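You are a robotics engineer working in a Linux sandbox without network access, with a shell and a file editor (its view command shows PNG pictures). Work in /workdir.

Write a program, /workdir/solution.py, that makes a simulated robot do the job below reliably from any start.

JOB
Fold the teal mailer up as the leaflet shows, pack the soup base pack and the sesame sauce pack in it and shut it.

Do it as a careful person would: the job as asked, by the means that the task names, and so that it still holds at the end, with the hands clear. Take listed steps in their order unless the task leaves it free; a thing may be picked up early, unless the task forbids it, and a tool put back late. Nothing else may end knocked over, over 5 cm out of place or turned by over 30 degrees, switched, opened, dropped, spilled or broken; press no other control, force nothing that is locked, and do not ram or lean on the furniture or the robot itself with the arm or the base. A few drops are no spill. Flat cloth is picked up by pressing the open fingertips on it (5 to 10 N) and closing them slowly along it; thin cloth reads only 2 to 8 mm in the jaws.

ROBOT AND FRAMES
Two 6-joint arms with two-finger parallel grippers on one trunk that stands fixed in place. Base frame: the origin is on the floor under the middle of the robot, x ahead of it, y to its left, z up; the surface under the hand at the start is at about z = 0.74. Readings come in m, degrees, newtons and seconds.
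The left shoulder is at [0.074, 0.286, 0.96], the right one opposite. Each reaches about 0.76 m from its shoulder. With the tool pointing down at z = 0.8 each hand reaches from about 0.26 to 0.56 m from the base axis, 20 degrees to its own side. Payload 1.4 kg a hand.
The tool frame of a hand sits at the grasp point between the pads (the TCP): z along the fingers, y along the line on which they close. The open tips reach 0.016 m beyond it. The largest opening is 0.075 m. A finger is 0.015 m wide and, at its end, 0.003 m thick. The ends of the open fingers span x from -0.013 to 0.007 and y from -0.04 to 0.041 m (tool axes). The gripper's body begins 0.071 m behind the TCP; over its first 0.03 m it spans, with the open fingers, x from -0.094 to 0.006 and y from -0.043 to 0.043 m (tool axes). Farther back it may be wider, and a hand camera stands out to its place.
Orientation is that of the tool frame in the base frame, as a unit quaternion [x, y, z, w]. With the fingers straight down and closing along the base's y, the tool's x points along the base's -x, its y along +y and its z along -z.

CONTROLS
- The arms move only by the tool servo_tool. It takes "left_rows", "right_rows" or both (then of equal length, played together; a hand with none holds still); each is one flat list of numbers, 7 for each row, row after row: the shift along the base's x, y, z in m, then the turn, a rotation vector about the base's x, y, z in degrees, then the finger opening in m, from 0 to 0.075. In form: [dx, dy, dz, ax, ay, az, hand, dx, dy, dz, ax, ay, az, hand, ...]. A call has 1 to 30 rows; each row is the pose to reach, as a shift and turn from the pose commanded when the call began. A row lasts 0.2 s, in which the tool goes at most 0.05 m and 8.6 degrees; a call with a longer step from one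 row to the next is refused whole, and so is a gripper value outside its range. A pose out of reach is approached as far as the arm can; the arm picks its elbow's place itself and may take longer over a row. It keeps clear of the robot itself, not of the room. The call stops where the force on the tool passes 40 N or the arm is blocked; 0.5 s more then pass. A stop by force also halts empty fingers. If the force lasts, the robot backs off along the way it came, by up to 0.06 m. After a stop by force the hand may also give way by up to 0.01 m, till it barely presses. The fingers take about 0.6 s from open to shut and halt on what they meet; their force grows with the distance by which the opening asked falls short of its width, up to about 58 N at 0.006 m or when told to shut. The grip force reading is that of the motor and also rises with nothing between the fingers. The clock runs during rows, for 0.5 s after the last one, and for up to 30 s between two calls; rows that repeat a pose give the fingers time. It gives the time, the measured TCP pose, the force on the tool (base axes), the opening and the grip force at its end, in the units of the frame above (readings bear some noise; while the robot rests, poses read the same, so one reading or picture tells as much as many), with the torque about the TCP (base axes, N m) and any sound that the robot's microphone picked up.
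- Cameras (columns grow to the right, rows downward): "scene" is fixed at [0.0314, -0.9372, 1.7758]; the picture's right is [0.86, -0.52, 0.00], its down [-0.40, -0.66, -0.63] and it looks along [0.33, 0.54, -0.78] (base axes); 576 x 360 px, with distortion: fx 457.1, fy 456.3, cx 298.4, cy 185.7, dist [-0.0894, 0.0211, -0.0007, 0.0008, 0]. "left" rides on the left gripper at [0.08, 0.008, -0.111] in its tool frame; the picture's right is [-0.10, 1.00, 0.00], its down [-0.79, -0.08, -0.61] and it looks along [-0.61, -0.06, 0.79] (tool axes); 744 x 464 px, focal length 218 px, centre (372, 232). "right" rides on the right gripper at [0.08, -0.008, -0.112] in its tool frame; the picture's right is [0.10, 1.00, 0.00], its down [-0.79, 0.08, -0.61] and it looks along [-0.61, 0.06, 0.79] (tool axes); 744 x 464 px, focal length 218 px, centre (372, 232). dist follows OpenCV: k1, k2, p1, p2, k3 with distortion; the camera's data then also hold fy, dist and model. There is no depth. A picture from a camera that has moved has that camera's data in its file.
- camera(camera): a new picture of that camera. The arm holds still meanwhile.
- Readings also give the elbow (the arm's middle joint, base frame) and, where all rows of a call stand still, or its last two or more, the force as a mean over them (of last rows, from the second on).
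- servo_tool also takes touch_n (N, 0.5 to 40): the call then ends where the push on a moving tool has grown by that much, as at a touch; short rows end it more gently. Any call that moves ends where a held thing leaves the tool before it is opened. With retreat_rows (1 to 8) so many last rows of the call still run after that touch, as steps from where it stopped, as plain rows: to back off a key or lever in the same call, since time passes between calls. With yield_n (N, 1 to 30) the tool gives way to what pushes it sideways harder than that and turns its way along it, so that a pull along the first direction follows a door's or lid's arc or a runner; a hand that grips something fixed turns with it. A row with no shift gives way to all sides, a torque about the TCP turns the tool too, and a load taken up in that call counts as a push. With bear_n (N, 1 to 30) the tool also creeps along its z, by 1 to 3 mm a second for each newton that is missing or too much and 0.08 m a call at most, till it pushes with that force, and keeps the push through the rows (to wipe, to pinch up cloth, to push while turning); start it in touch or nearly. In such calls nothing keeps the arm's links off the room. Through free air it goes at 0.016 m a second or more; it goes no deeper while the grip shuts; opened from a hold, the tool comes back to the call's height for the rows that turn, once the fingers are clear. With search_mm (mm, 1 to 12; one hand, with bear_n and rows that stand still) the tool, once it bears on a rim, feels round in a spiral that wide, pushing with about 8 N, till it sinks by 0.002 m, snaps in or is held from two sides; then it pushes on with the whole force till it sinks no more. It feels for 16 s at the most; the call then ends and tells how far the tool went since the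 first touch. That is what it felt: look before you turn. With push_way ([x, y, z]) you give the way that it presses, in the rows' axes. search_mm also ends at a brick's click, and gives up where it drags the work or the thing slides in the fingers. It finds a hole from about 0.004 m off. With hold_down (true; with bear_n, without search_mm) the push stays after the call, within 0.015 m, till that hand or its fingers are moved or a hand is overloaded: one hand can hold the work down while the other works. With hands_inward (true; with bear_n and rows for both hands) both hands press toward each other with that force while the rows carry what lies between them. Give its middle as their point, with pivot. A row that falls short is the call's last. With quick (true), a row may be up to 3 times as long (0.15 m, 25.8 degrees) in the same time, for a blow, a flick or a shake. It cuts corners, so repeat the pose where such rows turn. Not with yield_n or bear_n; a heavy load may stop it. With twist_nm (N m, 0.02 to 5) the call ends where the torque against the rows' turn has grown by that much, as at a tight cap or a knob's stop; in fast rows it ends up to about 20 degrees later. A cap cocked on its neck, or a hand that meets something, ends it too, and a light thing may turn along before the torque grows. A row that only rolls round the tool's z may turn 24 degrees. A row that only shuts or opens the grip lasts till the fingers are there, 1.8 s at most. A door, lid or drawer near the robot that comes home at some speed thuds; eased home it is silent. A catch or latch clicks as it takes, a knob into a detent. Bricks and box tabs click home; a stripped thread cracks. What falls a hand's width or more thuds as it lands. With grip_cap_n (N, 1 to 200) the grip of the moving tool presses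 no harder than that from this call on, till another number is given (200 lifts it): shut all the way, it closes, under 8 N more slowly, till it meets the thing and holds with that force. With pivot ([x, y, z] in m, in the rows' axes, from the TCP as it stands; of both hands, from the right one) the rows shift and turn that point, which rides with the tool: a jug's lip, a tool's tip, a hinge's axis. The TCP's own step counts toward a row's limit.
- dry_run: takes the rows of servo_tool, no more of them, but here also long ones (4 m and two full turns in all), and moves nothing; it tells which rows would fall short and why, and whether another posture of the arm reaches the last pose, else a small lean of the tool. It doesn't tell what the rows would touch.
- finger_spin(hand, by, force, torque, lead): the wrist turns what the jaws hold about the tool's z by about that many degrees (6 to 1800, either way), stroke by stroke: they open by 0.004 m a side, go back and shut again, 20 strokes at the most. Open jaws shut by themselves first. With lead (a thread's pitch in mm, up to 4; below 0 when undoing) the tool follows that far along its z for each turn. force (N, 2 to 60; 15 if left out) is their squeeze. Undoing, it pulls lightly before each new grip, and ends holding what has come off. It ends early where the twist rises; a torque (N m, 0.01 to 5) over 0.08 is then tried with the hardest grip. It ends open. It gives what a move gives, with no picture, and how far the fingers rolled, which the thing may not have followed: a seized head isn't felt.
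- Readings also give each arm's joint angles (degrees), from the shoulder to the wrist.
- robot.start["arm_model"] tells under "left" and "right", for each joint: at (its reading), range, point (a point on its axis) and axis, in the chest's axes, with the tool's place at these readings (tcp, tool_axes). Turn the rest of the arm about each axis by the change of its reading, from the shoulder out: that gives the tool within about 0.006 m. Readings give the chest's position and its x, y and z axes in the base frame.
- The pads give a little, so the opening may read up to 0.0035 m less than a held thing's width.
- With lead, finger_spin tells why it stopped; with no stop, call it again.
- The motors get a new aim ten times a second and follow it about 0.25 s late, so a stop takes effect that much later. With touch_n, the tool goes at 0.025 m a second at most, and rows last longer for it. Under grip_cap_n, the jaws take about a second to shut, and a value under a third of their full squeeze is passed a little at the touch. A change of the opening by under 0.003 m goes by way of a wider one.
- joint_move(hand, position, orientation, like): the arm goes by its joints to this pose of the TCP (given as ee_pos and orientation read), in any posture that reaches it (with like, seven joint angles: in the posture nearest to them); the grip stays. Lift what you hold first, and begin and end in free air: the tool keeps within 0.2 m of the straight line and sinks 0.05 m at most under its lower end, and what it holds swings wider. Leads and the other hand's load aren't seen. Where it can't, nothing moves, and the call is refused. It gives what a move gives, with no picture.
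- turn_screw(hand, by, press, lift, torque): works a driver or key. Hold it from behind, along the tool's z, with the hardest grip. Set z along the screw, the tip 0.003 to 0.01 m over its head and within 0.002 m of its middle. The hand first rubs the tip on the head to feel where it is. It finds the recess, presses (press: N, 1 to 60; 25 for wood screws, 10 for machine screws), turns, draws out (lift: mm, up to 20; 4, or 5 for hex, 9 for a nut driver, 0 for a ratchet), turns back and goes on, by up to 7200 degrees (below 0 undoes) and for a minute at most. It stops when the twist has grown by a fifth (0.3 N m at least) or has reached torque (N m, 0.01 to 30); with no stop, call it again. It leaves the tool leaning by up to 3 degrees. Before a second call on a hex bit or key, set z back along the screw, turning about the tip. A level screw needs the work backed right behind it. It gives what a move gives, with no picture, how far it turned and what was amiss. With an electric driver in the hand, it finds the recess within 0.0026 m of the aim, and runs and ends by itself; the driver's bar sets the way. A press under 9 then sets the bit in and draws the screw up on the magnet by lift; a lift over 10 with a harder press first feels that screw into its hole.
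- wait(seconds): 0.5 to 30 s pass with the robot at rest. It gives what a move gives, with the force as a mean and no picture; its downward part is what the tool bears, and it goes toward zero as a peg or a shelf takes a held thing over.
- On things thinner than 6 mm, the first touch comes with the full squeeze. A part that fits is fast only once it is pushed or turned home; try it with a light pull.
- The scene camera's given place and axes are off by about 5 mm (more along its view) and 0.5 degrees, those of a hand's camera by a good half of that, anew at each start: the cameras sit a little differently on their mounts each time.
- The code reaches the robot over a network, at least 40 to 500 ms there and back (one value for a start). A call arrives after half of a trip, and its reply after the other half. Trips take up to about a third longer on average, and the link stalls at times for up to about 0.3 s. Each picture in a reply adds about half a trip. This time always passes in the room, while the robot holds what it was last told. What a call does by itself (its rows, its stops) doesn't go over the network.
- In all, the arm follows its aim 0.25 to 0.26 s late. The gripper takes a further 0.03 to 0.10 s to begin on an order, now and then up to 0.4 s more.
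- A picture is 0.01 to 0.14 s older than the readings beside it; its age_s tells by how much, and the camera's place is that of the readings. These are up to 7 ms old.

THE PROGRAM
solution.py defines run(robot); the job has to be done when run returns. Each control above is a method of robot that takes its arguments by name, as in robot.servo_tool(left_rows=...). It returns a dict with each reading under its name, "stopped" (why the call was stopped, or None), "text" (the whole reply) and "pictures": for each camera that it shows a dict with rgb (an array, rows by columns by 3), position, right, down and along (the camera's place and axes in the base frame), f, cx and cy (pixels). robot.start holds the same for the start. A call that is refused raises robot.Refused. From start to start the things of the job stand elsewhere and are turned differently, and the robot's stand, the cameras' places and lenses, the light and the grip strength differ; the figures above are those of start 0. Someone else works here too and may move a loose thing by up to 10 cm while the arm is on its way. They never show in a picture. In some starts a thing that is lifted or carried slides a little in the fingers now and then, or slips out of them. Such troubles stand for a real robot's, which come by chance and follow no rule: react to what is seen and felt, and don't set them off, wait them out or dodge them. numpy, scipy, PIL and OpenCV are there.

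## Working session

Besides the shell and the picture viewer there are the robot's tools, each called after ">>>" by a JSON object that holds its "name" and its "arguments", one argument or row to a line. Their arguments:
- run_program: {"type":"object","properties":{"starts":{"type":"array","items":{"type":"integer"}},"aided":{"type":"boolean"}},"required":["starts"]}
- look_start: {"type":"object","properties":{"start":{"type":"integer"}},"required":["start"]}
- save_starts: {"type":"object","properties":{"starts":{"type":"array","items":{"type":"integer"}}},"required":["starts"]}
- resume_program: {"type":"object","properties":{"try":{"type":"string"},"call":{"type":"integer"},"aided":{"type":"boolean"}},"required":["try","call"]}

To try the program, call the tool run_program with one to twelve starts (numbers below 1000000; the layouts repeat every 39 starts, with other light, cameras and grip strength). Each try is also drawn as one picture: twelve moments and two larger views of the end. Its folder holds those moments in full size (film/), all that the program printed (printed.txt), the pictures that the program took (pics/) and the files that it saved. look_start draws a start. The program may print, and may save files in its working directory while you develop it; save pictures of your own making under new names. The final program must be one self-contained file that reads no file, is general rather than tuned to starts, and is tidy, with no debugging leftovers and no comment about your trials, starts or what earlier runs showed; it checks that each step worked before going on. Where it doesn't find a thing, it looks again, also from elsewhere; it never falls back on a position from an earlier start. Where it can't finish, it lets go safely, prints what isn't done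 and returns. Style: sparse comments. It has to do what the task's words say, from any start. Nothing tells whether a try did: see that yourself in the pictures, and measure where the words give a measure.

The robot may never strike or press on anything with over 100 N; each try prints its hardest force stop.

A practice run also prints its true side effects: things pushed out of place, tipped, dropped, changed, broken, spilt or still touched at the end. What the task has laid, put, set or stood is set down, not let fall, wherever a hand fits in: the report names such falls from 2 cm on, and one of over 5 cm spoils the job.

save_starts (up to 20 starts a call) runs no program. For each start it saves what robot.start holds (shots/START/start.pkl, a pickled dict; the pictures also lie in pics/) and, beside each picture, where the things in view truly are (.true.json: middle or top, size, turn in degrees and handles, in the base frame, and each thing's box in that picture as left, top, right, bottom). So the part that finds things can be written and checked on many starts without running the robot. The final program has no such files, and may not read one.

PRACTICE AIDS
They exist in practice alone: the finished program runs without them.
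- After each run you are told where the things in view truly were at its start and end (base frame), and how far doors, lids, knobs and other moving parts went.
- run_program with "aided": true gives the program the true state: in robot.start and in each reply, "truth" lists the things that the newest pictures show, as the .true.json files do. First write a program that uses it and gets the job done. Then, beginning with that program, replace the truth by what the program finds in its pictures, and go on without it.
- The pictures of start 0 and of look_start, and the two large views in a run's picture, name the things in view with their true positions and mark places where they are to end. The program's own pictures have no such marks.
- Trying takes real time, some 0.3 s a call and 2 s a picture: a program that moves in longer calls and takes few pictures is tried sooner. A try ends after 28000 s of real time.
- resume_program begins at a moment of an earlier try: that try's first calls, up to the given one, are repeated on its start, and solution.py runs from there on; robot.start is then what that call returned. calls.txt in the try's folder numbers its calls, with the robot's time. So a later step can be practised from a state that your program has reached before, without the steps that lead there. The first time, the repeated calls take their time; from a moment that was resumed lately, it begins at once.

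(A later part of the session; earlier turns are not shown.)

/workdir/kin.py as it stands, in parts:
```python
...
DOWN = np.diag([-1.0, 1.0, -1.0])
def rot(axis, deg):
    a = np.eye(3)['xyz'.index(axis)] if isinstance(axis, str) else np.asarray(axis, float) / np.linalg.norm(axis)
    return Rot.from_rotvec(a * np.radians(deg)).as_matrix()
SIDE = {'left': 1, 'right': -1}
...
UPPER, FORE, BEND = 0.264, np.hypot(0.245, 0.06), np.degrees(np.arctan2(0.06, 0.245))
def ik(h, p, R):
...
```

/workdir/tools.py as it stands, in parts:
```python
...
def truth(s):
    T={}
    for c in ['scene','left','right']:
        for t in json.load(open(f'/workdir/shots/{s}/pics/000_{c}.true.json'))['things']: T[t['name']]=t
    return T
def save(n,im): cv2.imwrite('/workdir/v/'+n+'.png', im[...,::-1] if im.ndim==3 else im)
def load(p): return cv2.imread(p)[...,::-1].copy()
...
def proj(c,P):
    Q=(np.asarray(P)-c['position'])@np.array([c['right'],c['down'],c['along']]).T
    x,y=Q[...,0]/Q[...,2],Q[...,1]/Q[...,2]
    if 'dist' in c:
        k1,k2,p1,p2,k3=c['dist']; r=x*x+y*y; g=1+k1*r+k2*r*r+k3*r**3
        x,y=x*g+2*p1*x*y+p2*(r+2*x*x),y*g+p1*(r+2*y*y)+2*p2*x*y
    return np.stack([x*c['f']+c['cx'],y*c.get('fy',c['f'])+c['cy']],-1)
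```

View /workdir/v/a.png

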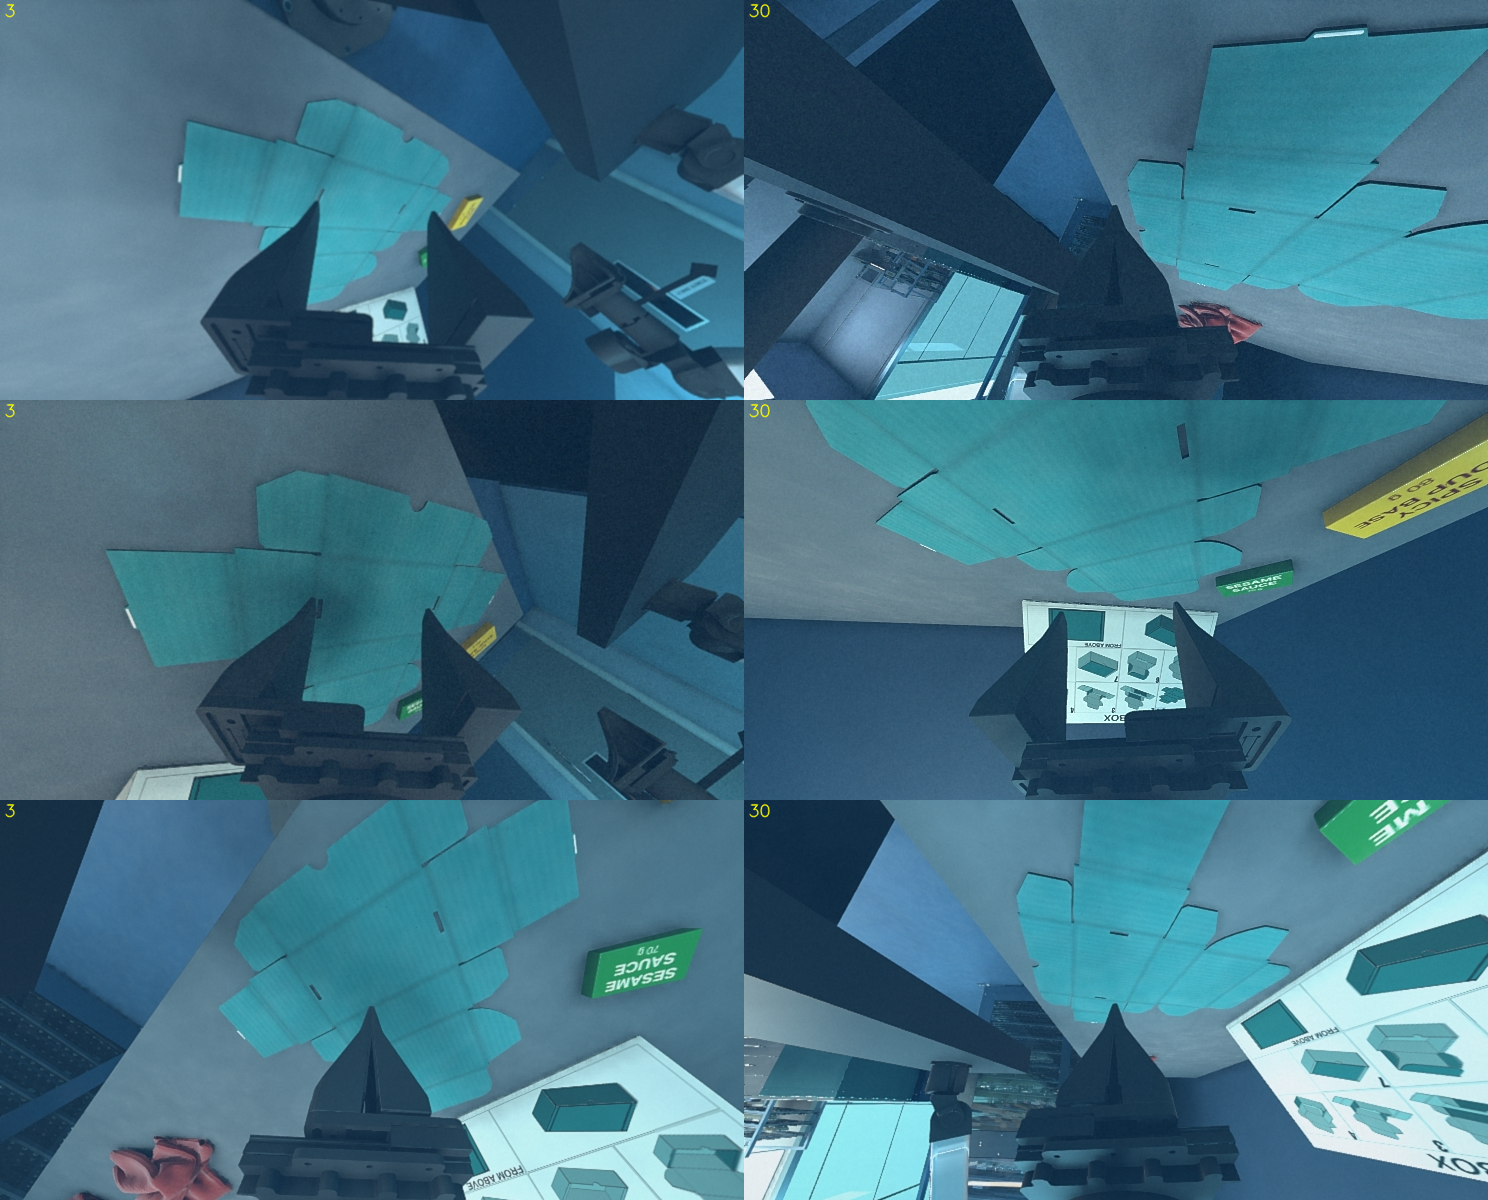

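```bash
cd /workdir; cat > flat.py <<'E'
from tools import *
from kin import *
from scipy.optimize import least_squares
HALF=np.array([(0,-99.5),(5.2,-100.9),(9.1,-104.8),(10.5,-110),(85,-110),(85,-108.5),(106,-108),(130,-93),(130,-58),(126,-54),(88,-54),(88,-52),(147.5,-52),(147.5,-48.5),(210.7,-46),(210.7,46),(147.5,48.5),(147.5,52),(88,52),(88,54),(126,54),(130,58),(130,93),(106,108),(77,110),(90,115),(105,128),(122,156),(122,186),(77,207),(76,212),(76,244),(74,252),(68,259),(58,262),(0,262)],float)/1000
FINGER=np.array([(0.007,0,0.016),(-0.004,0,0.016),(0.007,0.003,0.016),(-0.004,0.003,0.016),(0.007,0,-0.055),(0.007,0.025,-0.055),(-0.075,0,-0.055),(-0.075,0.025,-0.055)])
def tool_of(r,h): return np.array(r[h+'_ee_pos']),Rot.from_quat(r[h+'_orientation']).as_matrix()
def gripmask(c,p,R,o):
    m=np.zeros(c['rgb'].shape[:2],np.uint8)
    for s in (1,-1):
        F=(FINGER+[0,o/2,0])*[1,s,1]
        cv2.fillConvexPoly(m,cv2.convexHull(proj(c,p+F@R.T).astype(np.int32)),1)
    w=max(0.045,o/2+0.025)
    Bd=np.array([(x,y,z) for x in (0.007,-0.094) for y in (w,-w) for z in (-0.055,-0.08)]+[(x,y,z) for x in (0.007,-0.09) for y in (.045,-.045) for z in (-0.1,-0.13)])
    cv2.fillConvexPoly(m,cv2.convexHull(proj(c,p+Bd@R.T).astype(np.int32)),1)
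    return cv2.dilate(m,np.ones((21,21),np.uint8))
def samples(H,step=0.003):
    P=[];T=[];I=[]
    for s in (1,-1):
        for i in range(len(H)-1):
            a,b=H[i]*[s,1],H[i+1]*[s,1]; L=np.linalg.norm(b-a); n=int(L/step)
            for k in range(n):
                u=(k+.5)/n; P.append([*(a+(b-a)*u),0.003]); d=(b-a)/L*s; T.append([d[1],-d[0],0]); I.append((s,i,u))
    return np.array(P),np.array(T),np.array(I)
def withpose(c,p,R): return {**c,'position':p,'right':R[:,0],'down':R[:,1],'along':R[:,2]}
def camR(c):
    U,_,V=np.linalg.svd(np.array([c['right'],c['down'],c['along']]).T); return U@V
def fit(c,p,R,mask,H,ranges=(40,30,20,12,8,5,3,3),prior=True):
    im=c['rgb'].astype(np.float32); f=im[...,1]-1.15*im[...,0]
    P,N,I=samples(H); p0,R0=p.copy(),R.copy()
    for rg in ranges:
        F=cv2.GaussianBlur(f,(0,0),0.7 if rg<6 else 1.5)
        cc=withpose(c,p,R); dep=(P-p)@R[:,2]
        uv=proj(cc,P); t=proj(cc,P+np.cross(N,[0,0,1])*1e-4)-uv; n=np.stack([t[:,1],-t[:,0]],1); n/=np.linalg.norm(n,axis=1)[:,None]+1e-12
        sc=((proj(cc,P+N*1e-4)-uv)*n).sum(1)*10; n*=np.sign(sc)[:,None]; sc=abs(sc)
        s=np.arange(-rg-1,rg+1.01,0.5); Q=(uv[:,None]+s[None,:,None]*n[:,None]).astype(np.float32)
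        V=cv2.remap(F,Q[...,0],Q[...,1],cv2.INTER_LINEAR); M=cv2.remap(mask,Q[...,0],Q[...,1],cv2.INTER_NEAREST,borderValue=1)
        G=(V[:,:-2]-V[:,2:])*(1-np.maximum(M[:,:-2],M[:,2:])); s=s[1:-1]
        k=np.clip((G*np.exp(-0.5*(s/rg)**2)).argmax(1),1,len(s)-2); j=np.arange(len(k))
        a,b,d=G[j,k-1],G[j,k],G[j,k+1]; off=s[k]+np.clip(0.25*(a-d)/(a-2*b+d-1e-9),-.5,.5)
        vis=(dep>0.02)&(M[:,len(s)//2+1]==0)
        ok=vis&(b>(5 if rg<6 else 3))
        tgt=uv+off[:,None]*n
        def res(x):
            Rn=Rot.from_rotvec(x[3:]).as_matrix()@R; pn=p+x[:3]
            r=((proj(withpose(c,pn,Rn),P[ok])-tgt[ok])*n[ok]).sum(1)
            return r,np.r_[(pn-p0)/0.01,Rot.from_matrix(Rn@R0.T).as_rotvec()/0.07]*(rg if rg>6 else 0.3)
        x=np.zeros(6)
        for it in range(4):
            r,q=res(x); J=np.array([np.concatenate(res(x+e*1e-6))-np.r_[r,q] for e in np.eye(6)]).T*1e6
            w=np.r_[1/(1+(r/(rg/(2+it*1.5)))**2),np.ones(6)]
            A=J.T@(J*w[:,None]); x-=np.linalg.solve(A,J.T@(w*np.r_[r,q]))
        R=Rot.from_rotvec(x[3:]).as_matrix()@R; p=p+x[:3]
    r=res(np.zeros(6))[0]
    return dict(p=p,R=R,n=int((abs(r)<1).sum()),frac=(abs(r)<1).sum()/max(1,vis.sum()),cov=np.linalg.inv(A),I=I[ok],tgt=tgt[ok],nrm=n[ok],r=r,sc=sc[ok])
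def boxframe(s):
    T=truth(s); c=np.array(T['teal mailer']['centre']); c[2]=0.74
    return c,rot('z',T['teal mailer']['yaw'])
if __name__=='__main__':
    import os,sys
    H=np.load('half.npy') if os.path.exists('half.npy') else HALF
    out={}
    for s in (38,7,22):
        L=pickle.load(open(f'runs/006_start{s}/log.pkl','rb')); C,B=boxframe(s)
        for i,(t,h,r,last) in enumerate(L):
            if h=='scene': continue
            c=r['pictures'][h]; p,R=tool_of(last,h)
            m=gripmask(c,p,R,last[h+'_opening'])
            out[s,i]=fit(c,B.T@(c['position']-C),B.T@camR(c),m,H)
        print(s,[int(100*out[k]['frac']) for k in out if k[0]==s])
    pickle.dump(out,open('fits.pkl','wb'))
E
time python3 flat.py
cat > m2.py <<'E'
from flat import *
out=pickle.load(open('fits.pkl','rb'))
x,y=np.meshgrid(np.arange(-0.01,0.22,0.00025),np.arange(0.27,-0.12,-0.00025))
acc=0;W=0
for s in (38,7,22):
    L=pickle.load(open(f'runs/006_start{s}/log.pkl','rb'))
    for (ss,i),o in out.items():
        if ss!=s or o['frac']<0.6: continue
        t,h,r,last=L[i]; c=r['pictures'][h]; m=gripmask(c,*tool_of(last,h),last[h+'_opening'])
        for sg in (1,-1):
            P=np.dstack([x*sg,y,x*0+0.003]); uv=proj(withpose(c,o['p'],o['R']),P).astype(np.float32)
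            dep=(P-o['p'])@o['R'][:,2]; w=(o['p'][2]/np.maximum(dep,0.02)**3)**2*(dep>0.02)*(1-cv2.remap(m,uv[...,0],uv[...,1],0,borderValue=1))
            acc=acc+w[...,None]*cv2.remap(c['rgb'],uv[...,0],uv[...,1],cv2.INTER_CUBIC); W=W+w
im=np.clip(acc/W[...,None]*1.4,0,255).astype(np.uint8)
import os
H=np.load('half.npy') if os.path.exists('half.npy') else HALF
for v in H: cv2.circle(im,(int((v[0]+0.01)*4000),int((0.27-v[1])*4000)),2,(255,0,0),-1)
save('a',np.rot90(im))
E
python3 m2.py
```

```text
38 [75, 63, 73, 64, 59, 55, 61, 61, 63, 79, 82, 67, 66, 76, 69, 65, 65, 59, 64, 66, 73, 58, 69, 57, 77, 62, 69, 67, 71, 63, 63, 76, 64, 75, 59, 66, 59, 52, 67, 68, 57, 67, 76, 82, 64, 62, 61, 57, 75, 71, 74, 76]
7 [70, 68, 74, 64, 65, 66, 71, 57, 65, 95, 77, 63, 70, 66, 65, 63, 69, 67, 73, 64, 73, 66, 63, 76, 65, 56, 67, 68, 71, 68, 70, 74, 68, 69, 74, 72, 75, 53, 81, 74, 68, 75, 60, 62, 73, 79, 82, 69, 76, 82, 73, 77]
22 [66, 62, 68, 62, 73, 70, 67, 60, 63, 67, 60, 70, 73, 57, 62, 69, 75, 65, 60, 67, 70, 62, 69, 61, 63, 73, 62, 70, 69, 76, 86, 64, 75, 68, 74, 69, 62, 73, 73, 61, 68, 72, 67, 67, 81, 86, 61, 68, 67, 63, 67, 74]
real	0m5.611s
user	0m5.641s
sys	0m0.196s
```

View /workdir/v/a.png

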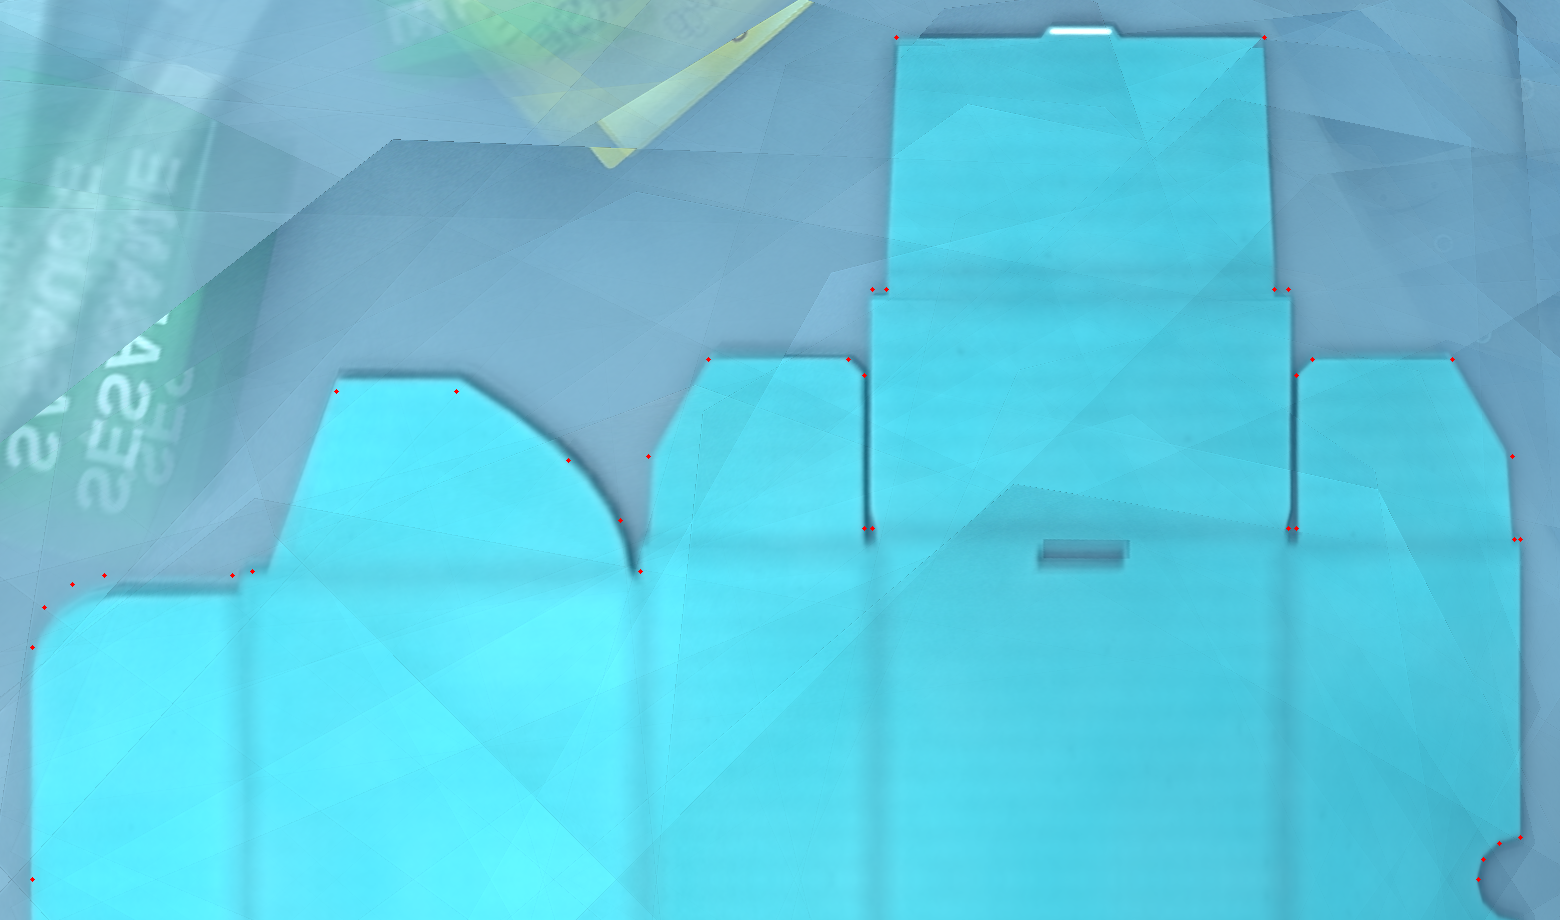

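```bash
cd /workdir; cat > m3.py <<'E'
from flat import *
import os
H=np.array([(0,-99.5),(5.2,-100.9),(9.1,-104.8),(10.5,-110),(85,-110),(85,-107.8),(106,-106.8),(130,-93),(130,-58),(126,-54.3),(85,-54.3),(85,-52),(146,-52.3),(146,-48.5),(210.5,-46),(210.5,46),(146,48.5),(146,52.3),(85,52),(85,54.3),(126,54.3),(130,58),(130,93),(106,106.8),(85,107.8),(77.3,112),(87.4,115.5),(98.6,122.5),(108.6,132.5),(125.3,155),(125.3,185),(77,202.5),(77,210),(70.6,210),(70.6,242),(68,252),(61,259.3),(51,262),(0,262)],float)/1000
H0=H.copy()
for it in range(3):
    np.save('half.npy',H); os.system('python3 flat.py > /dev/null')
    out=pickle.load(open('fits.pkl','rb'))
    A=[];bb=[]
    for o in out.values():
        for (s,i,u),r,sc in zip(o['I'],o['r'],o['sc']):
            if abs(r)>1.5 or sc<0.5: continue
            i=int(i); d=H[i+1]-H[i]; d/=np.linalg.norm(d); n=np.array([d[1],-d[0]])
            a=np.zeros(H.shape); a[i]=n*(1-u); a[i+1]=n*u; A.append(a.ravel()*sc); bb.append(-r)
    A=np.array(A); dx=np.linalg.solve(A.T@A+np.eye(H.size)*10,A.T@np.array(bb)).reshape(-1,2)
    dx[[0,-1],0]=0
    H=H+dx/1000; print(abs(dx).max())
np.save('half.npy',H); print(np.round(H*1000,1).tolist())
E
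python3 m3.py; python3 flat.py
cat > m4.py <<'E'
from flat import *
np.set_printoptions(suppress=True,precision=2,linewidth=200)
out=pickle.load(open('fits.pkl','rb'))
D={}
for s in (38,7,22):
    L=pickle.load(open(f'runs/006_start{s}/log.pkl','rb')); C,B=boxframe(s)
    prev={}
    for i,(t,h,r,last) in enumerate(L):
        if h=='scene': continue
        o=out[s,i]; c=r['pictures'][h]; p,R=tool_of(last,h)
        mp=R.T@(c['position']-p); mR=R.T@camR(c)
        Rt=B@o['R']@mR.T; pt=C+B@o['p']-Rt@mp
        D.setdefault((s,h),[]).append(dict(p=p,R=R,pt=pt,Rt=Rt,q=np.delete(last[h+'_joint angles'],2),o=o,mp=mp,mR=mR,C=C,B=B,cp=c['position'],cR=camR(c),F=last[h+'_wrist_force']))
        if s==38 and h=='right' and i<14: print(D[s,h][-1]['q'],(pt-p)*1000,Rot.from_matrix(Rt@R.T).as_rotvec(degrees=True),np.sqrt(np.diag(o['cov']))[:3]*300,mp*1000)
pickle.dump(D,open('cal.pkl','wb'))
for k,v in D.items(): print(k,np.mean([d['mp'] for d in v],0)*1000,Rot.from_matrix([d['mR'] for d in v]).mean().as_rotvec(degrees=True), np.mean([d['pt']-d['p'] for d in v],0)*1000,np.std([d['pt']-d['p'] for d in v],0)*1000)
E
python3 m4.py
```

```text
1.8662138275829059
1.4111917148193347
0.9197027989241596
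[[0.0, -99.1], [5.4, -100.4], [9.3, -104.7], [10.6, -109.8], [85.0, -109.8], [85.0, -108.0], [106.3, -106.4], [131.0, -92.2], [130.9, -57.4], [126.5, -55.2], [84.9, -55.0], [84.9, -51.6], [146.8, -53.0], [146.8, -49.0], [210.0, -45.8], [210.0, 45.9], [146.8, 48.9], [146.8, 53.0], [84.9, 51.2], [84.9, 55.2], [126.3, 55.7], [131.0, 57.5], [131.1, 92.3], [106.3, 106.6], [86.6, 107.9], [73.1, 112.3], [88.3, 115.2], [98.9, 121.4], [110.0, 132.0], [125.6, 153.9], [125.8, 185.5], [77.3, 202.5], [76.9, 209.5], [71.8, 209.4], [71.6, 241.8], [67.9, 251.9], [60.6, 259.1], [51.1, 261.8], [0.0, 261.7]]
38 [93, 90, 80, 83, 96, 90, 93, 85, 78, 91, 88, 83, 93, 84, 93, 84, 88, 80, 95, 93, 87, 89, 82, 88, 80, 91, 90, 96, 98, 87, 96, 90, 85, 90, 97, 96, 91, 93, 85, 93, 93, 98, 95, 94, 89, 99, 88, 98, 96, 89, 96, 86]
7 [92, 90, 92, 88, 79, 81, 98, 90, 77, 100, 84, 97, 86, 93, 97, 92, 90, 77, 84, 91, 88, 97, 97, 89, 71, 86, 97, 94, 95, 90, 92, 96, 98, 97, 97, 91, 94, 91, 98, 88, 91, 97, 93, 91, 89, 91, 97, 95, 97, 98, 93, 93]
22 [86, 98, 95, 98, 89, 93, 89, 96, 99, 87, 90, 83, 96, 85, 94, 95, 98, 88, 89, 96, 92, 94, 91, 98, 98, 97, 97, 85, 85, 96, 93, 96, 97, 84, 94, 94, 92, 91, 97, 96, 85, 91, 87, 91, 93, 94, 97, 97, 94, 94, 97, 98]
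[ 14.1  35.5  92.3  57.8 104.4 -55.8] [ 0.5   2.85 -1.64] [ 0.33 -3.93 -1.38] [0.36 0.36 0.14] [  79.17   -7.75 -111.48]
[ 27.2   9.8 118.8  45.7  88.3 -17.8] [ 1.54  4.3  -1.49] [ 1.11 -3.05 -1.45] [0.15 0.08 0.12] [  79.37   -7.35 -111.14]
[ -7.4  17.  114.2  60.8  58.  -33.6] [ 2.18 -1.09 -5.08] [-1.06 -2.9  -0.93] [0.14 0.17 0.19] [  79.58   -7.25 -110.94]
[ 14.6 -22.7 150.8  24.5  74.3 -60. ] [1.71 3.79 4.6 ] [ 0.82 -2.67 -1.27] [0.1  0.08 0.14] [  79.94   -7.72 -111.33]
[ 7.6 54.4 68.  69.3 82.2 59.7] [ 0.58  0.15 -4.94] [-0.47 -3.41 -1.26] [0.14 0.08 0.04] [  80.66   -7.48 -111.22]
[ 48.3  40.9  93.1  62.4 100.7 -61.9] [-2.36  5.46 -6.41] [ 2.47 -3.17 -1.5 ] [0.2  0.13 0.05] [  79.18   -8.64 -111.43]
[ 19.8  35.4  86.9  57.9  88.7 -62.8] [ 0.69  3.97 -1.43] [ 0.56 -3.08 -1.4 ] [0.1  0.09 0.06] [  78.93   -7.75 -111.13]
[ 49.1  18.1 125.7  27.5 130.3 -17.6] [-2.18  5.37 -0.91] [ 2.83 -2.93 -1.08] [0.16 0.09 0.19] [  78.97   -7.4  -111.49]
[ 58.2   4.1 140.4  13.1 135.   22.6] [-2.15  4.61  2.11] [ 3.49 -2.3  -0.75] [0.16 0.05 0.12] [  79.69   -6.64 -111.37]
[-11.9  33.7 106.   49.6  57.5 -28.9] [ 1.58 -1.88 -3.68] [-1.11 -2.72 -1.04] [0.05 0.09 0.1 ] [  79.52   -7.13 -110.61]
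[  6.4  19.5 104.4  67.5  86.7 -49.1] [ 4.67  2.16 -3.5 ] [-0.66 -3.02 -1.63] [2.33 1.53 0.95] [  79.5    -7.26 -111.47]
[ -7.6  22.9 121.3  20.4  49.1 -18.1] [ 0.3  -0.28  1.48] [-0.37 -2.44 -0.92] [0.11 0.13 0.14] [  79.82   -7.51 -110.53]
[-10.7  28.2  99.3  72.   76.1  26.9] [ 0.7  -2.39 -7.08] [-1.49 -3.3  -0.99] [0.17 0.11 0.16] [  80.66   -6.96 -111.17]
(38, 'right') [  79.59   -7.41 -111.16] [-30.6  -27.7   81.14] [ 0.49  2.31 -1.46] [1.9  2.63 3.71]
(38, 'left') [  80.05    8.14 -111.27] [-28.38 -31.38  91.77] [ 0.66 11.08 -4.57] [2.11 2.04 3.6 ]
(7, 'right') [  80.26   -7.1  -111.49] [-30.57 -27.71  81.08] [ 0.8  -0.41 -0.16] [2.   1.74 1.37]
(7, 'left') [  80.24    7.97 -111.51] [-28.44 -31.37  91.75] [-6.05 -7.18  0.01] [1.43 2.24 1.82]
(22, 'right') [  80.61   -7.82 -111.49] [-30.5  -27.71  81.14] [1.29 6.55 1.81] [1.17 2.46 4.03]
(22, 'left') [  80.25    7.81 -111.48] [-28.39 -31.43  91.75] [ 7.32 13.37 -8.8 ] [2.77 2.48 4.13]
```

```bash
cd /workdir; cat >> kin.py <<'E'
def fk(h, q, full=False):
    s = SIDE[h]
    turns = (('z', -s * q[0], (0.06, 0.3 * s, 0.96)), ('y', q[1], (0.02, 0, 0)), ('y', q[2], (0, 0, UPPER)),
             ('y', q[3] - 180, (-0.06, 0, 0.245)), ('x', s * (q[4] - 90), (0, 0, -0.074)), ('z', s * q[5], (0, 0, 0)))
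    p, R, pts, axes, Rs = np.zeros(3), np.eye(3), [], [], []
    for (a, deg, off), sg in zip(turns, (-s, 1, 1, 1, s, s)):
        p = p + R @ off; pts.append(p); axes.append(sg * R[:, 'xyz'.index(a)]); R = R @ rot(a, deg); Rs.append(R)
    R = R @ DOWN; p = p + R @ [0.044, 0, 0.1663]
    return (p, R, np.array(pts), np.array(axes), Rs) if full else (p, R)
E
cat > m5.py <<'E'
from flat import *
np.set_printoptions(suppress=True,precision=2,linewidth=200)
D=pickle.load(open('cal.pkl','rb'))
def grav(h,q):
    p,R,pts,ax,Rs=fk(h,q,True)
    M=[(1,1.47,pts[1]+Rs[1]@[0,0,0.13]),(2,0.98,pts[2]+Rs[2]@[-0.054,0,0.122]),(3,0.47,pts[3]+Rs[3]@[0.006,0,-0.057]),(4,0.40,pts[4]),(5,0.6,pts[5]+Rs[5]@[-0.01,0,-0.07])]
    return np.array([sum(ax[j]@np.cross(c-pts[j],[0,0,-9.81*m]) for k,m,c in M if k>=j) for j in range(6)])
if __name__=='__main__':
  for (s,h),v in D.items():
    e=np.array([np.r_[(fk(h,d['q'])[0]-d['p'])*1000,Rot.from_matrix(fk(h,d['q'])[1]@d['R'].T).as_rotvec(degrees=True)] for d in v])
    A=np.vstack([np.c_[np.eye(3),d['R'].T] for d in v]); y=np.concatenate([d['mp'] for d in v])*1000; x=np.linalg.lstsq(A,y)[0]
    print(s,h,'fk',e.mean(0),e.std(0),'mount',x,(A@x-y).std())
    v=[d for d in v if np.sqrt(np.trace(d['o']['cov'][:3,:3]))*300<0.6]
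    for d in v: d['g']=grav(h,d['q']); d['qi']=ik(h,d['p'],d['R'])
    for mode in (0,1):
        def res(x,raw=False):
            o=[]
            for d in v:
                p,R=fk(h,d['qi']+x[:6]+mode*np.r_[0,x[15:19],0]*d['g'])
                cp=p+R@(d['mp']+x[6:9]/1000); cR=R@Rot.from_rotvec(x[9:12],degrees=True).as_matrix()@d['mR']
                B=rot('z',x[14])@d['B']
                o.append(np.r_[(cp-d['C']-[x[12]/1000,x[13]/1000,x[19]/1000]-B@d['o']['p'])*1000,3*Rot.from_matrix(cR@(B@d['o']['R']).T).as_rotvec(degrees=True)])
            if raw: return np.array(o)
            return np.r_[np.ravel(o),x[:6]/6,x[6:9]/6,x[9:12]/0.6,x[12:15]/0.5,x[15:19]/4,x[19]/0.5]
        x=least_squares(res,np.zeros(20)).x
        print('   ',mode,'dq',x[:6],'m',x[6:12],'c',x[15:],'rms',res(x,True).std(0))
E
python3 m5.py
```

```text
38 right fk [-0.06  0.06 -0.01  0.02  0.    0.02] [0.22 0.2  0.23 0.06 0.07 0.06] mount [  80.11   -7.83 -111.51    0.19    1.     -0.26] 0.19197227076124396
    0 dq [ 0.68 -1.16  2.35 -4.56  0.58  1.2 ] m [-1.25 -1.18 -1.07 -0.08 -0.08  0.13] c [ 0.    0.    0.    0.   -0.93] rms [1.54 1.04 1.41 0.42 0.63 0.46]
    1 dq [ 0.68 -2.12  3.02 -4.28  0.58  1.21] m [-1.11 -1.15 -0.61 -0.11 -0.05  0.14] c [ 0.1  -0.16  0.43  0.56 -0.17] rms [1.57 1.15 0.99 0.56 0.74 0.42]
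38 left fk [-0.   -0.02 -0.05 -0.   -0.    0.  ] [0.24 0.26 0.29 0.06 0.06 0.05] mount [  80.07    7.86 -111.68    0.48   -0.09   -0.34] 0.1928077753121143
    0 dq [-1.25  0.93 -0.33  1.95 -0.97  3.34] m [ 1.3   0.44 -2.81 -0.13 -0.02 -0.07] c [ 0.    0.    0.    0.   -0.26] rms [0.94 1.   1.22 0.3  0.52 0.62]
    1 dq [-1.23  0.31 -1.25  1.92 -0.95  3.37] m [ 1.45  0.62 -2.18 -0.14 -0.01 -0.07] c [ 0.05  0.18  0.37  0.64 -0.2 ] rms [0.76 1.   1.13 0.36 0.37 0.65]
7 right fk [ 0.   -0.01  0.03 -0.01 -0.01 -0.04] [0.21 0.21 0.22 0.07 0.04 0.04] mount [  80.09   -7.83 -111.6    -1.06    0.13   -0.31] 0.17378840572872373
    0 dq [-0.32  0.04 -0.01  0.29  0.02  0.27] m [-1.58  1.82 -0.59 -0.03  0.06 -0.03] c [0.   0.   0.   0.   0.14] rms [0.93 1.12 0.64 0.59 0.64 0.28]
    1 dq [-0.33  0.03 -0.74  0.32 -0.03  0.26] m [-1.43  1.83 -0.21  0.02  0.13 -0.03] c [-0.    0.14  0.53 -0.22  0.05] rms [0.61 1.13 0.62 0.51 0.54 0.29]
7 left fk [-0.02 -0.01  0.    0.    0.01 -0.03] [0.21 0.26 0.31 0.08 0.05 0.06] mount [  79.94    7.91 -111.55   -0.08    0.44   -0.21] 0.20614253935763038
    0 dq [ 1.32  0.25  0.43 -2.4   1.98  0.33] m [ 2.68 -2.2  -1.35  0.04 -0.4   0.03] c [ 0.    0.    0.    0.   -0.27] rms [1.01 1.04 1.15 0.37 0.37 0.62]
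    1 dq [ 1.34 -0.99 -0.87 -2.52  1.99  0.35] m [ 2.56 -1.98 -1.05  0.01 -0.28  0.04] c [ 0.09  0.33 -0.1   0.51  0.02] rms [0.9  1.06 0.82 0.49 0.39 0.6 ]
22 right fk [ 0.02  0.03 -0.03 -0.01 -0.02  0.01] [0.25 0.23 0.21 0.06 0.05 0.07] mount [  79.97   -7.8  -111.47   -0.91   -0.85   -0.32] 0.16761167390203205
    0 dq [ 1.49 -0.81  1.06 -3.11  1.33 -1.55] m [-0.36  1.22  0.06 -0.09 -0.11 -0.07] c [0.   0.   0.   0.   0.06] rms [1.2  0.99 1.06 0.33 0.46 0.48]
    1 dq [ 1.5  -1.76  0.72 -2.97  1.32 -1.52] m [-0.29  1.1   0.6  -0.06 -0.04 -0.08] c [0.1  0.08 0.32 0.82 0.39] rms [1.05 1.03 0.77 0.39 0.57 0.45]
22 left fk [ 0.03  0.01 -0.01  0.01  0.02  0.02] [0.23 0.25 0.26 0.06 0.06 0.05] mount [  79.96    7.85 -111.79   -0.32    0.17   -0.5 ] 0.2107700861089048
    0 dq [-1.06  1.84 -1.99  4.56  1.97  1.83] m [ 0.35  0.13 -0.52  0.17 -0.06  0.02] c [0.   0.   0.   0.   0.05] rms [1.48 1.66 1.83 0.55 0.55 0.75]
    1 dq [-1.02  3.39 -4.2   4.2   2.    1.9 ] m [ 0.18  0.43 -0.09 -0.   -0.08  0.01] c [-0.13  0.39  0.9  -0.55 -0.38] rms [1.41 1.39 1.49 0.61 0.66 0.79]
```

```bash
cd /workdir; cat > m6.py <<'E'
from m5 import *
def skew(a): return np.array([[0,-a[2],a[1]],[a[2],0,-a[0]],[-a[1],a[0],0]])
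sets={}
for (s,h),v in D.items():
    pq=None
    for d in v:
        d['g']=grav(h,d['q']); d['qi']=d['q']; d['dir']=np.sign(d['q']-pq) if pq is not None else np.zeros(6); pq=d['q']
    v=[d for d in v if np.sqrt(np.trace(d['o']['cov'][:3,:3]))*300<0.6]
    mp=np.array([80,7.85*SIDE[h],-111.6])/1000; mR=Rot.from_matrix([d['mR'] for d in v]).mean().as_matrix()
    def res(x):
        o=[]
        for d in v:
            p,R=fk(h,d['qi']+x[:6])
            o.append(np.r_[(p+R@(mp+x[6:9]/1000)-d['C']-d['B']@d['o']['p'])*1000,4*Rot.from_matrix(R@mR@(d['B']@d['o']['R']).T).as_rotvec(degrees=True)])
        return np.ravel(o)
    x=least_squares(res,np.zeros(9)).x; y=-res(x)
    F={}
    for d in v:
        p,R,pts,ax,Rs=fk(h,d['qi']+x[:6],True); cp=p+R@mp
        J=np.vstack([np.cross(ax,cp-pts).T*17.45,4*ax.T]); Z=np.zeros((3,3)); q=np.radians(d['q'])
        f=dict(off=J,mount=np.block([[R,Z],[Z,4*R]]),box=np.c_[np.vstack([np.eye(3),Z]),np.r_[np.cross([0,0,1],cp-d['C'])*17.45,0,0,4]],
          flex=(J*d['g'])[:,1:5],scale=J*q,sign=(J*np.sign(d['g']))[:,1:],tanh=(J*np.tanh(d['g']/0.3))[:,1:],dir=J*d['dir'],sin1=np.c_[J*np.sin(q),J*np.cos(q)],sin2=np.c_[J*np.sin(2*q),J*np.cos(2*q)],
          tilt=np.vstack([-skew(cp-pts[0])*17.45,4*np.eye(3)])[:,:2],links=np.hstack([np.vstack([Rs[k],Z]) for k in (0,1,2,3)]),
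          force=np.vstack([np.diag(d['F']),Z]))
        for k in f: F.setdefault(k,[]).append(f[k])
    sets[s,h]=({k:np.vstack(F[k]) for k in F},y,v)
for extra in ([],['flex'],['flex','scale'],['flex','sign'],['flex','tanh'],['flex','dir'],['flex','sin1'],['flex','sin2'],['flex','tilt'],['flex','links'],['flex','force'],['flex','dir','tanh']):
    o=[]
    for k,(F,y,v) in sets.items():
        A=np.hstack([F[n] for n in ['off','mount','box']+extra]); x=np.linalg.solve(A.T@A+1e-2*np.eye(A.shape[1]),A.T@y)
        o.append(np.sqrt(((A@x-y)**2).sum()/(len(y)-A.shape[1])))
        if extra in (['flex','dir','tanh'],): print(x[16:])
    print(extra,np.array(o))
E
python3 m6.py
```

```text
[] [0.9  0.93 0.84 0.83 0.82 1.13]
['flex'] [0.84 0.86 0.75 0.79 0.74 1.04]
['flex', 'scale'] [0.77 0.85 0.7  0.76 0.67 0.98]
['flex', 'sign'] [0.85 0.87 0.74 0.8  0.74 1.02]
['flex', 'tanh'] [0.85 0.87 0.73 0.8  0.75 1.03]
['flex', 'dir'] [0.82 0.76 0.71 0.67 0.65 1.01]
['flex', 'sin1'] [0.78 0.85 0.69 0.74 0.66 0.93]
['flex', 'sin2'] [0.77 0.85 0.71 0.74 0.67 0.95]
['flex', 'tilt'] [0.68 0.62 0.64 0.64 0.74 0.67]
['flex', 'links'] [0.72 0.87 0.68 0.77 0.65 0.99]
['flex', 'force'] [0.81 0.86 0.7  0.8  0.74 1.05]
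[ 0.04 -0.09  0.58 -3.58 -0.07 -0.08  0.01 -0.03 -0.06 -0.04  0.4  -1.07 -0.04  1.22  0.21]
[ 0.1   0.13 -0.16 -3.34 -0.12 -0.03  0.06  0.02 -0.03  0.07 -0.93  0.28  0.24  1.41 -0.45]
[ 0.03  0.12 -0.05 -1.93 -0.06 -0.03 -0.12 -0.1  -0.05  0.01 -0.53  0.05  0.34  0.54 -1.33]
[ 0.03  0.28 -0.19 -2.28 -0.13 -0.02  0.01 -0.   -0.02 -0.05  0.29 -1.32  0.09  0.99 -0.32]
[ 0.05  0.08  0.16  1.82 -0.16  0.01 -0.03 -0.05 -0.03 -0.01  0.23 -1.28  0.15 -0.49 -0.59]
[-0.02  0.11 -0.02 -8.64 -0.07 -0.06 -0.13 -0.08 -0.06  0.02 -0.94  1.4   0.48  2.86  0.83]
['flex', 'dir', 'tanh'] [0.83 0.76 0.7  0.68 0.66 1.  ]
```

```bash
cd /workdir; sed -i "s/^for extra in .*/B0=['flex','tilt','dir']\nfor extra in [B0]+[B0+[k] for k in ('scale','sign','tanh','sin1','sin2','links','force')]:/; s/if extra in .*/if extra==B0: print(k,x[:6],x[6:12],x[12:16],x[16:20],x[20:22],x[22:])/; s/1e-2\*np.eye/3e-2*np.eye/" m6.py; python3 m6.py
```

```text
(38, 'right') [ 0.33  1.46 -2.82  1.15 -0.45 -0.47] [ 0.99 -0.42  5.3  -0.   -0.03  0.3 ] [-7.93 -3.8   2.15 -0.71] [0.03 0.09 0.34 0.91] [-0.31 -0.61] [-0.09 -0.    0.   -0.04 -0.01 -0.03]
(38, 'left') [-0.04 -1.23  0.46 -0.33 -0.6   0.62] [-0.07 -0.29 -1.13 -0.19 -0.12  0.01] [ 2.47 -3.35 -2.01 -0.5 ] [0.04 0.17 0.17 0.86] [ 0.4 -0.6] [-0.1   0.    0.03  0.01 -0.01  0.02]
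(7, 'right') [-0.11 -0.08  0.09 -0.16 -0.21  0.37] [-0.47  0.14 -1.25 -0.03  0.09  0.13] [ 2.31  0.91 -2.2   0.64] [0.02 0.15 0.51 1.15] [ 0.03 -0.9 ] [-0.05 -0.05 -0.11 -0.08 -0.    0.  ]
(7, 'left') [-0.23  1.11 -2.53  0.32 -1.   -0.88] [-0.53  0.31  2.5   0.05 -0.29  0.14] [-2.9   3.9   3.06  1.3 ] [ 0.    0.26 -0.01  0.96] [ 0.11 -0.72] [-0.12 -0.01 -0.01  0.   -0.02 -0.08]
(22, 'right') [ 0.05  0.64 -2.58  1.25 -0.25 -0.74] [ 0.76 -0.35  2.85 -0.06 -0.12 -0.09] [-6.45 -2.93 -1.47 -1.1 ] [0.06 0.1  0.4  0.78] [ 0.04 -0.22] [-0.15  0.01 -0.04 -0.07 -0.03  0.  ]
(22, 'left') [ 0.08 -1.8   2.23 -1.39 -0.61  0.66] [ 0.44  0.01 -1.71  0.07 -0.09 -0.62] [ 5.25 -7.03 -3.45 -1.07] [0.01 0.2  0.56 0.58] [ 0.36 -1.06] [-0.09 -0.01 -0.06 -0.06 -0.04 -0.04]
['flex', 'tilt', 'dir'] [0.66 0.55 0.62 0.5  0.65 0.6 ]
['flex', 'tilt', 'dir', 'scale'] [0.58 0.56 0.59 0.48 0.6  0.54]
['flex', 'tilt', 'dir', 'sign'] [0.67 0.55 0.62 0.5  0.65 0.6 ]
['flex', 'tilt', 'dir', 'tanh'] [0.66 0.55 0.62 0.51 0.66 0.6 ]
['flex', 'tilt', 'dir', 'sin1'] [0.58 0.56 0.58 0.47 0.6  0.53]
['flex', 'tilt', 'dir', 'sin2'] [0.58 0.55 0.61 0.47 0.6  0.55]
['flex', 'tilt', 'dir', 'links'] [0.58 0.56 0.58 0.46 0.57 0.53]
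['flex', 'tilt', 'dir', 'force'] [0.62 0.56 0.59 0.5  0.66 0.59]
```

```bash
cd /workdir; cat > m7.py <<'E'
from m5 import *
import re
for s in (38,7,22):
    L=pickle.load(open(f'runs/006_start{s}/log.pkl','rb'))
    lines=open(f'runs/006_start{s}/log.txt').read().split('\n')
    for H in ('right','left'):
        X=[];pq=None
        for t,h,r,last in L:
            if h!=H: continue
            l=[l for l in lines if str(last[h+'_wrist_force']) in l and l[0]==h[0]][0]
            g=re.findall(r'\[([^\]]*)\]',l); e=np.array(g[1].split(),float)/1000; rr=np.radians(np.array(g[2].split(),float))
            q=np.delete(last[h+'_joint angles'],2); p,R,pts,ax,_=fk(h,q,True)
            J=np.vstack([np.cross(ax,p-pts).T,ax.T])
            if pq is not None: X.append((np.degrees(np.linalg.solve(J,np.r_[e,rr])),J.T@np.r_[last[h+'_wrist_force'],last[h+'_ft_torque']],np.sign(q-pq),grav(h,q)))
            pq=q
        X=np.array(X)
        print(s,H,'mean',X[:,0].mean(0),'std',X[:,0].std(0))
        print('     dir',(X[:,0]*X[:,2]).mean(0),'resid',np.array([np.linalg.lstsq(np.c_[X[:,2,j],X[:,3,j]],X[:,0,j])[0] @np.c_[X[:,2,j],X[:,3,j]].T-X[:,0,j] for j in range(6)]).std(1),'tau',(X[:,1]*X[:,2]).mean(0))
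E
python3 m7.py
```

```text
38 right mean [ 0.03  0.05 -0.24  0.18  0.01  0.01] std [0.26 0.35 0.29 0.27 0.26 0.31]
     dir [-0.06 -0.22 -0.14 -0.08 -0.14 -0.14] resid [0.25 0.28 0.24 0.26 0.18 0.27] tau [-0.08  0.12 -0.37  0.2  -0.02 -0.02]
38 left mean [ 0.01 -0.11  0.24 -0.14 -0.01 -0.01] std [0.19 0.44 0.45 0.38 0.27 0.31]
     dir [-0.11 -0.25 -0.08 -0.1  -0.13 -0.24] resid [0.16 0.35 0.44 0.37 0.22 0.18] tau [-0.   -0.03 -0.15  0.03  0.01  0.01]
7 right mean [-0.01 -0.05  0.12 -0.21 -0.06 -0.09] std [0.18 0.32 0.32 0.26 0.21 0.34]
     dir [-0.07 -0.24 -0.19 -0.05 -0.15 -0.19] resid [0.17 0.22 0.27 0.28 0.15 0.28] tau [-0.1   0.04 -0.31  0.16  0.02 -0.01]
7 left mean [ 0.01 -0.15  0.17 -0.09  0.04 -0.  ] std [0.12 0.37 0.42 0.3  0.19 0.19]
     dir [-0.08 -0.3  -0.05  0.02 -0.15 -0.11] resid [0.09 0.26 0.42 0.31 0.11 0.13] tau [-0.14 -0.04 -0.1  -0.01 -0.   -0.01]
22 right mean [ 0.09 -0.01  0.01 -0.   -0.    0.07] std [0.21 0.33 0.33 0.29 0.25 0.2 ]
     dir [-0.07 -0.06 -0.06 -0.09 -0.13 -0.11] resid [0.2  0.32 0.33 0.27 0.18 0.16] tau [-0.05  0.02 -0.2   0.12  0.02 -0.  ]
22 left mean [ 0.02 -0.   -0.    0.07  0.05  0.06] std [0.14 0.49 0.64 0.51 0.21 0.31]
     dir [-0.04 -0.07  0.08  0.04 -0.12 -0.27] resid [0.14 0.49 0.64 0.5  0.16 0.15] tau [ 0.01  0.08 -0.02  0.02 -0.02 -0.01]
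```

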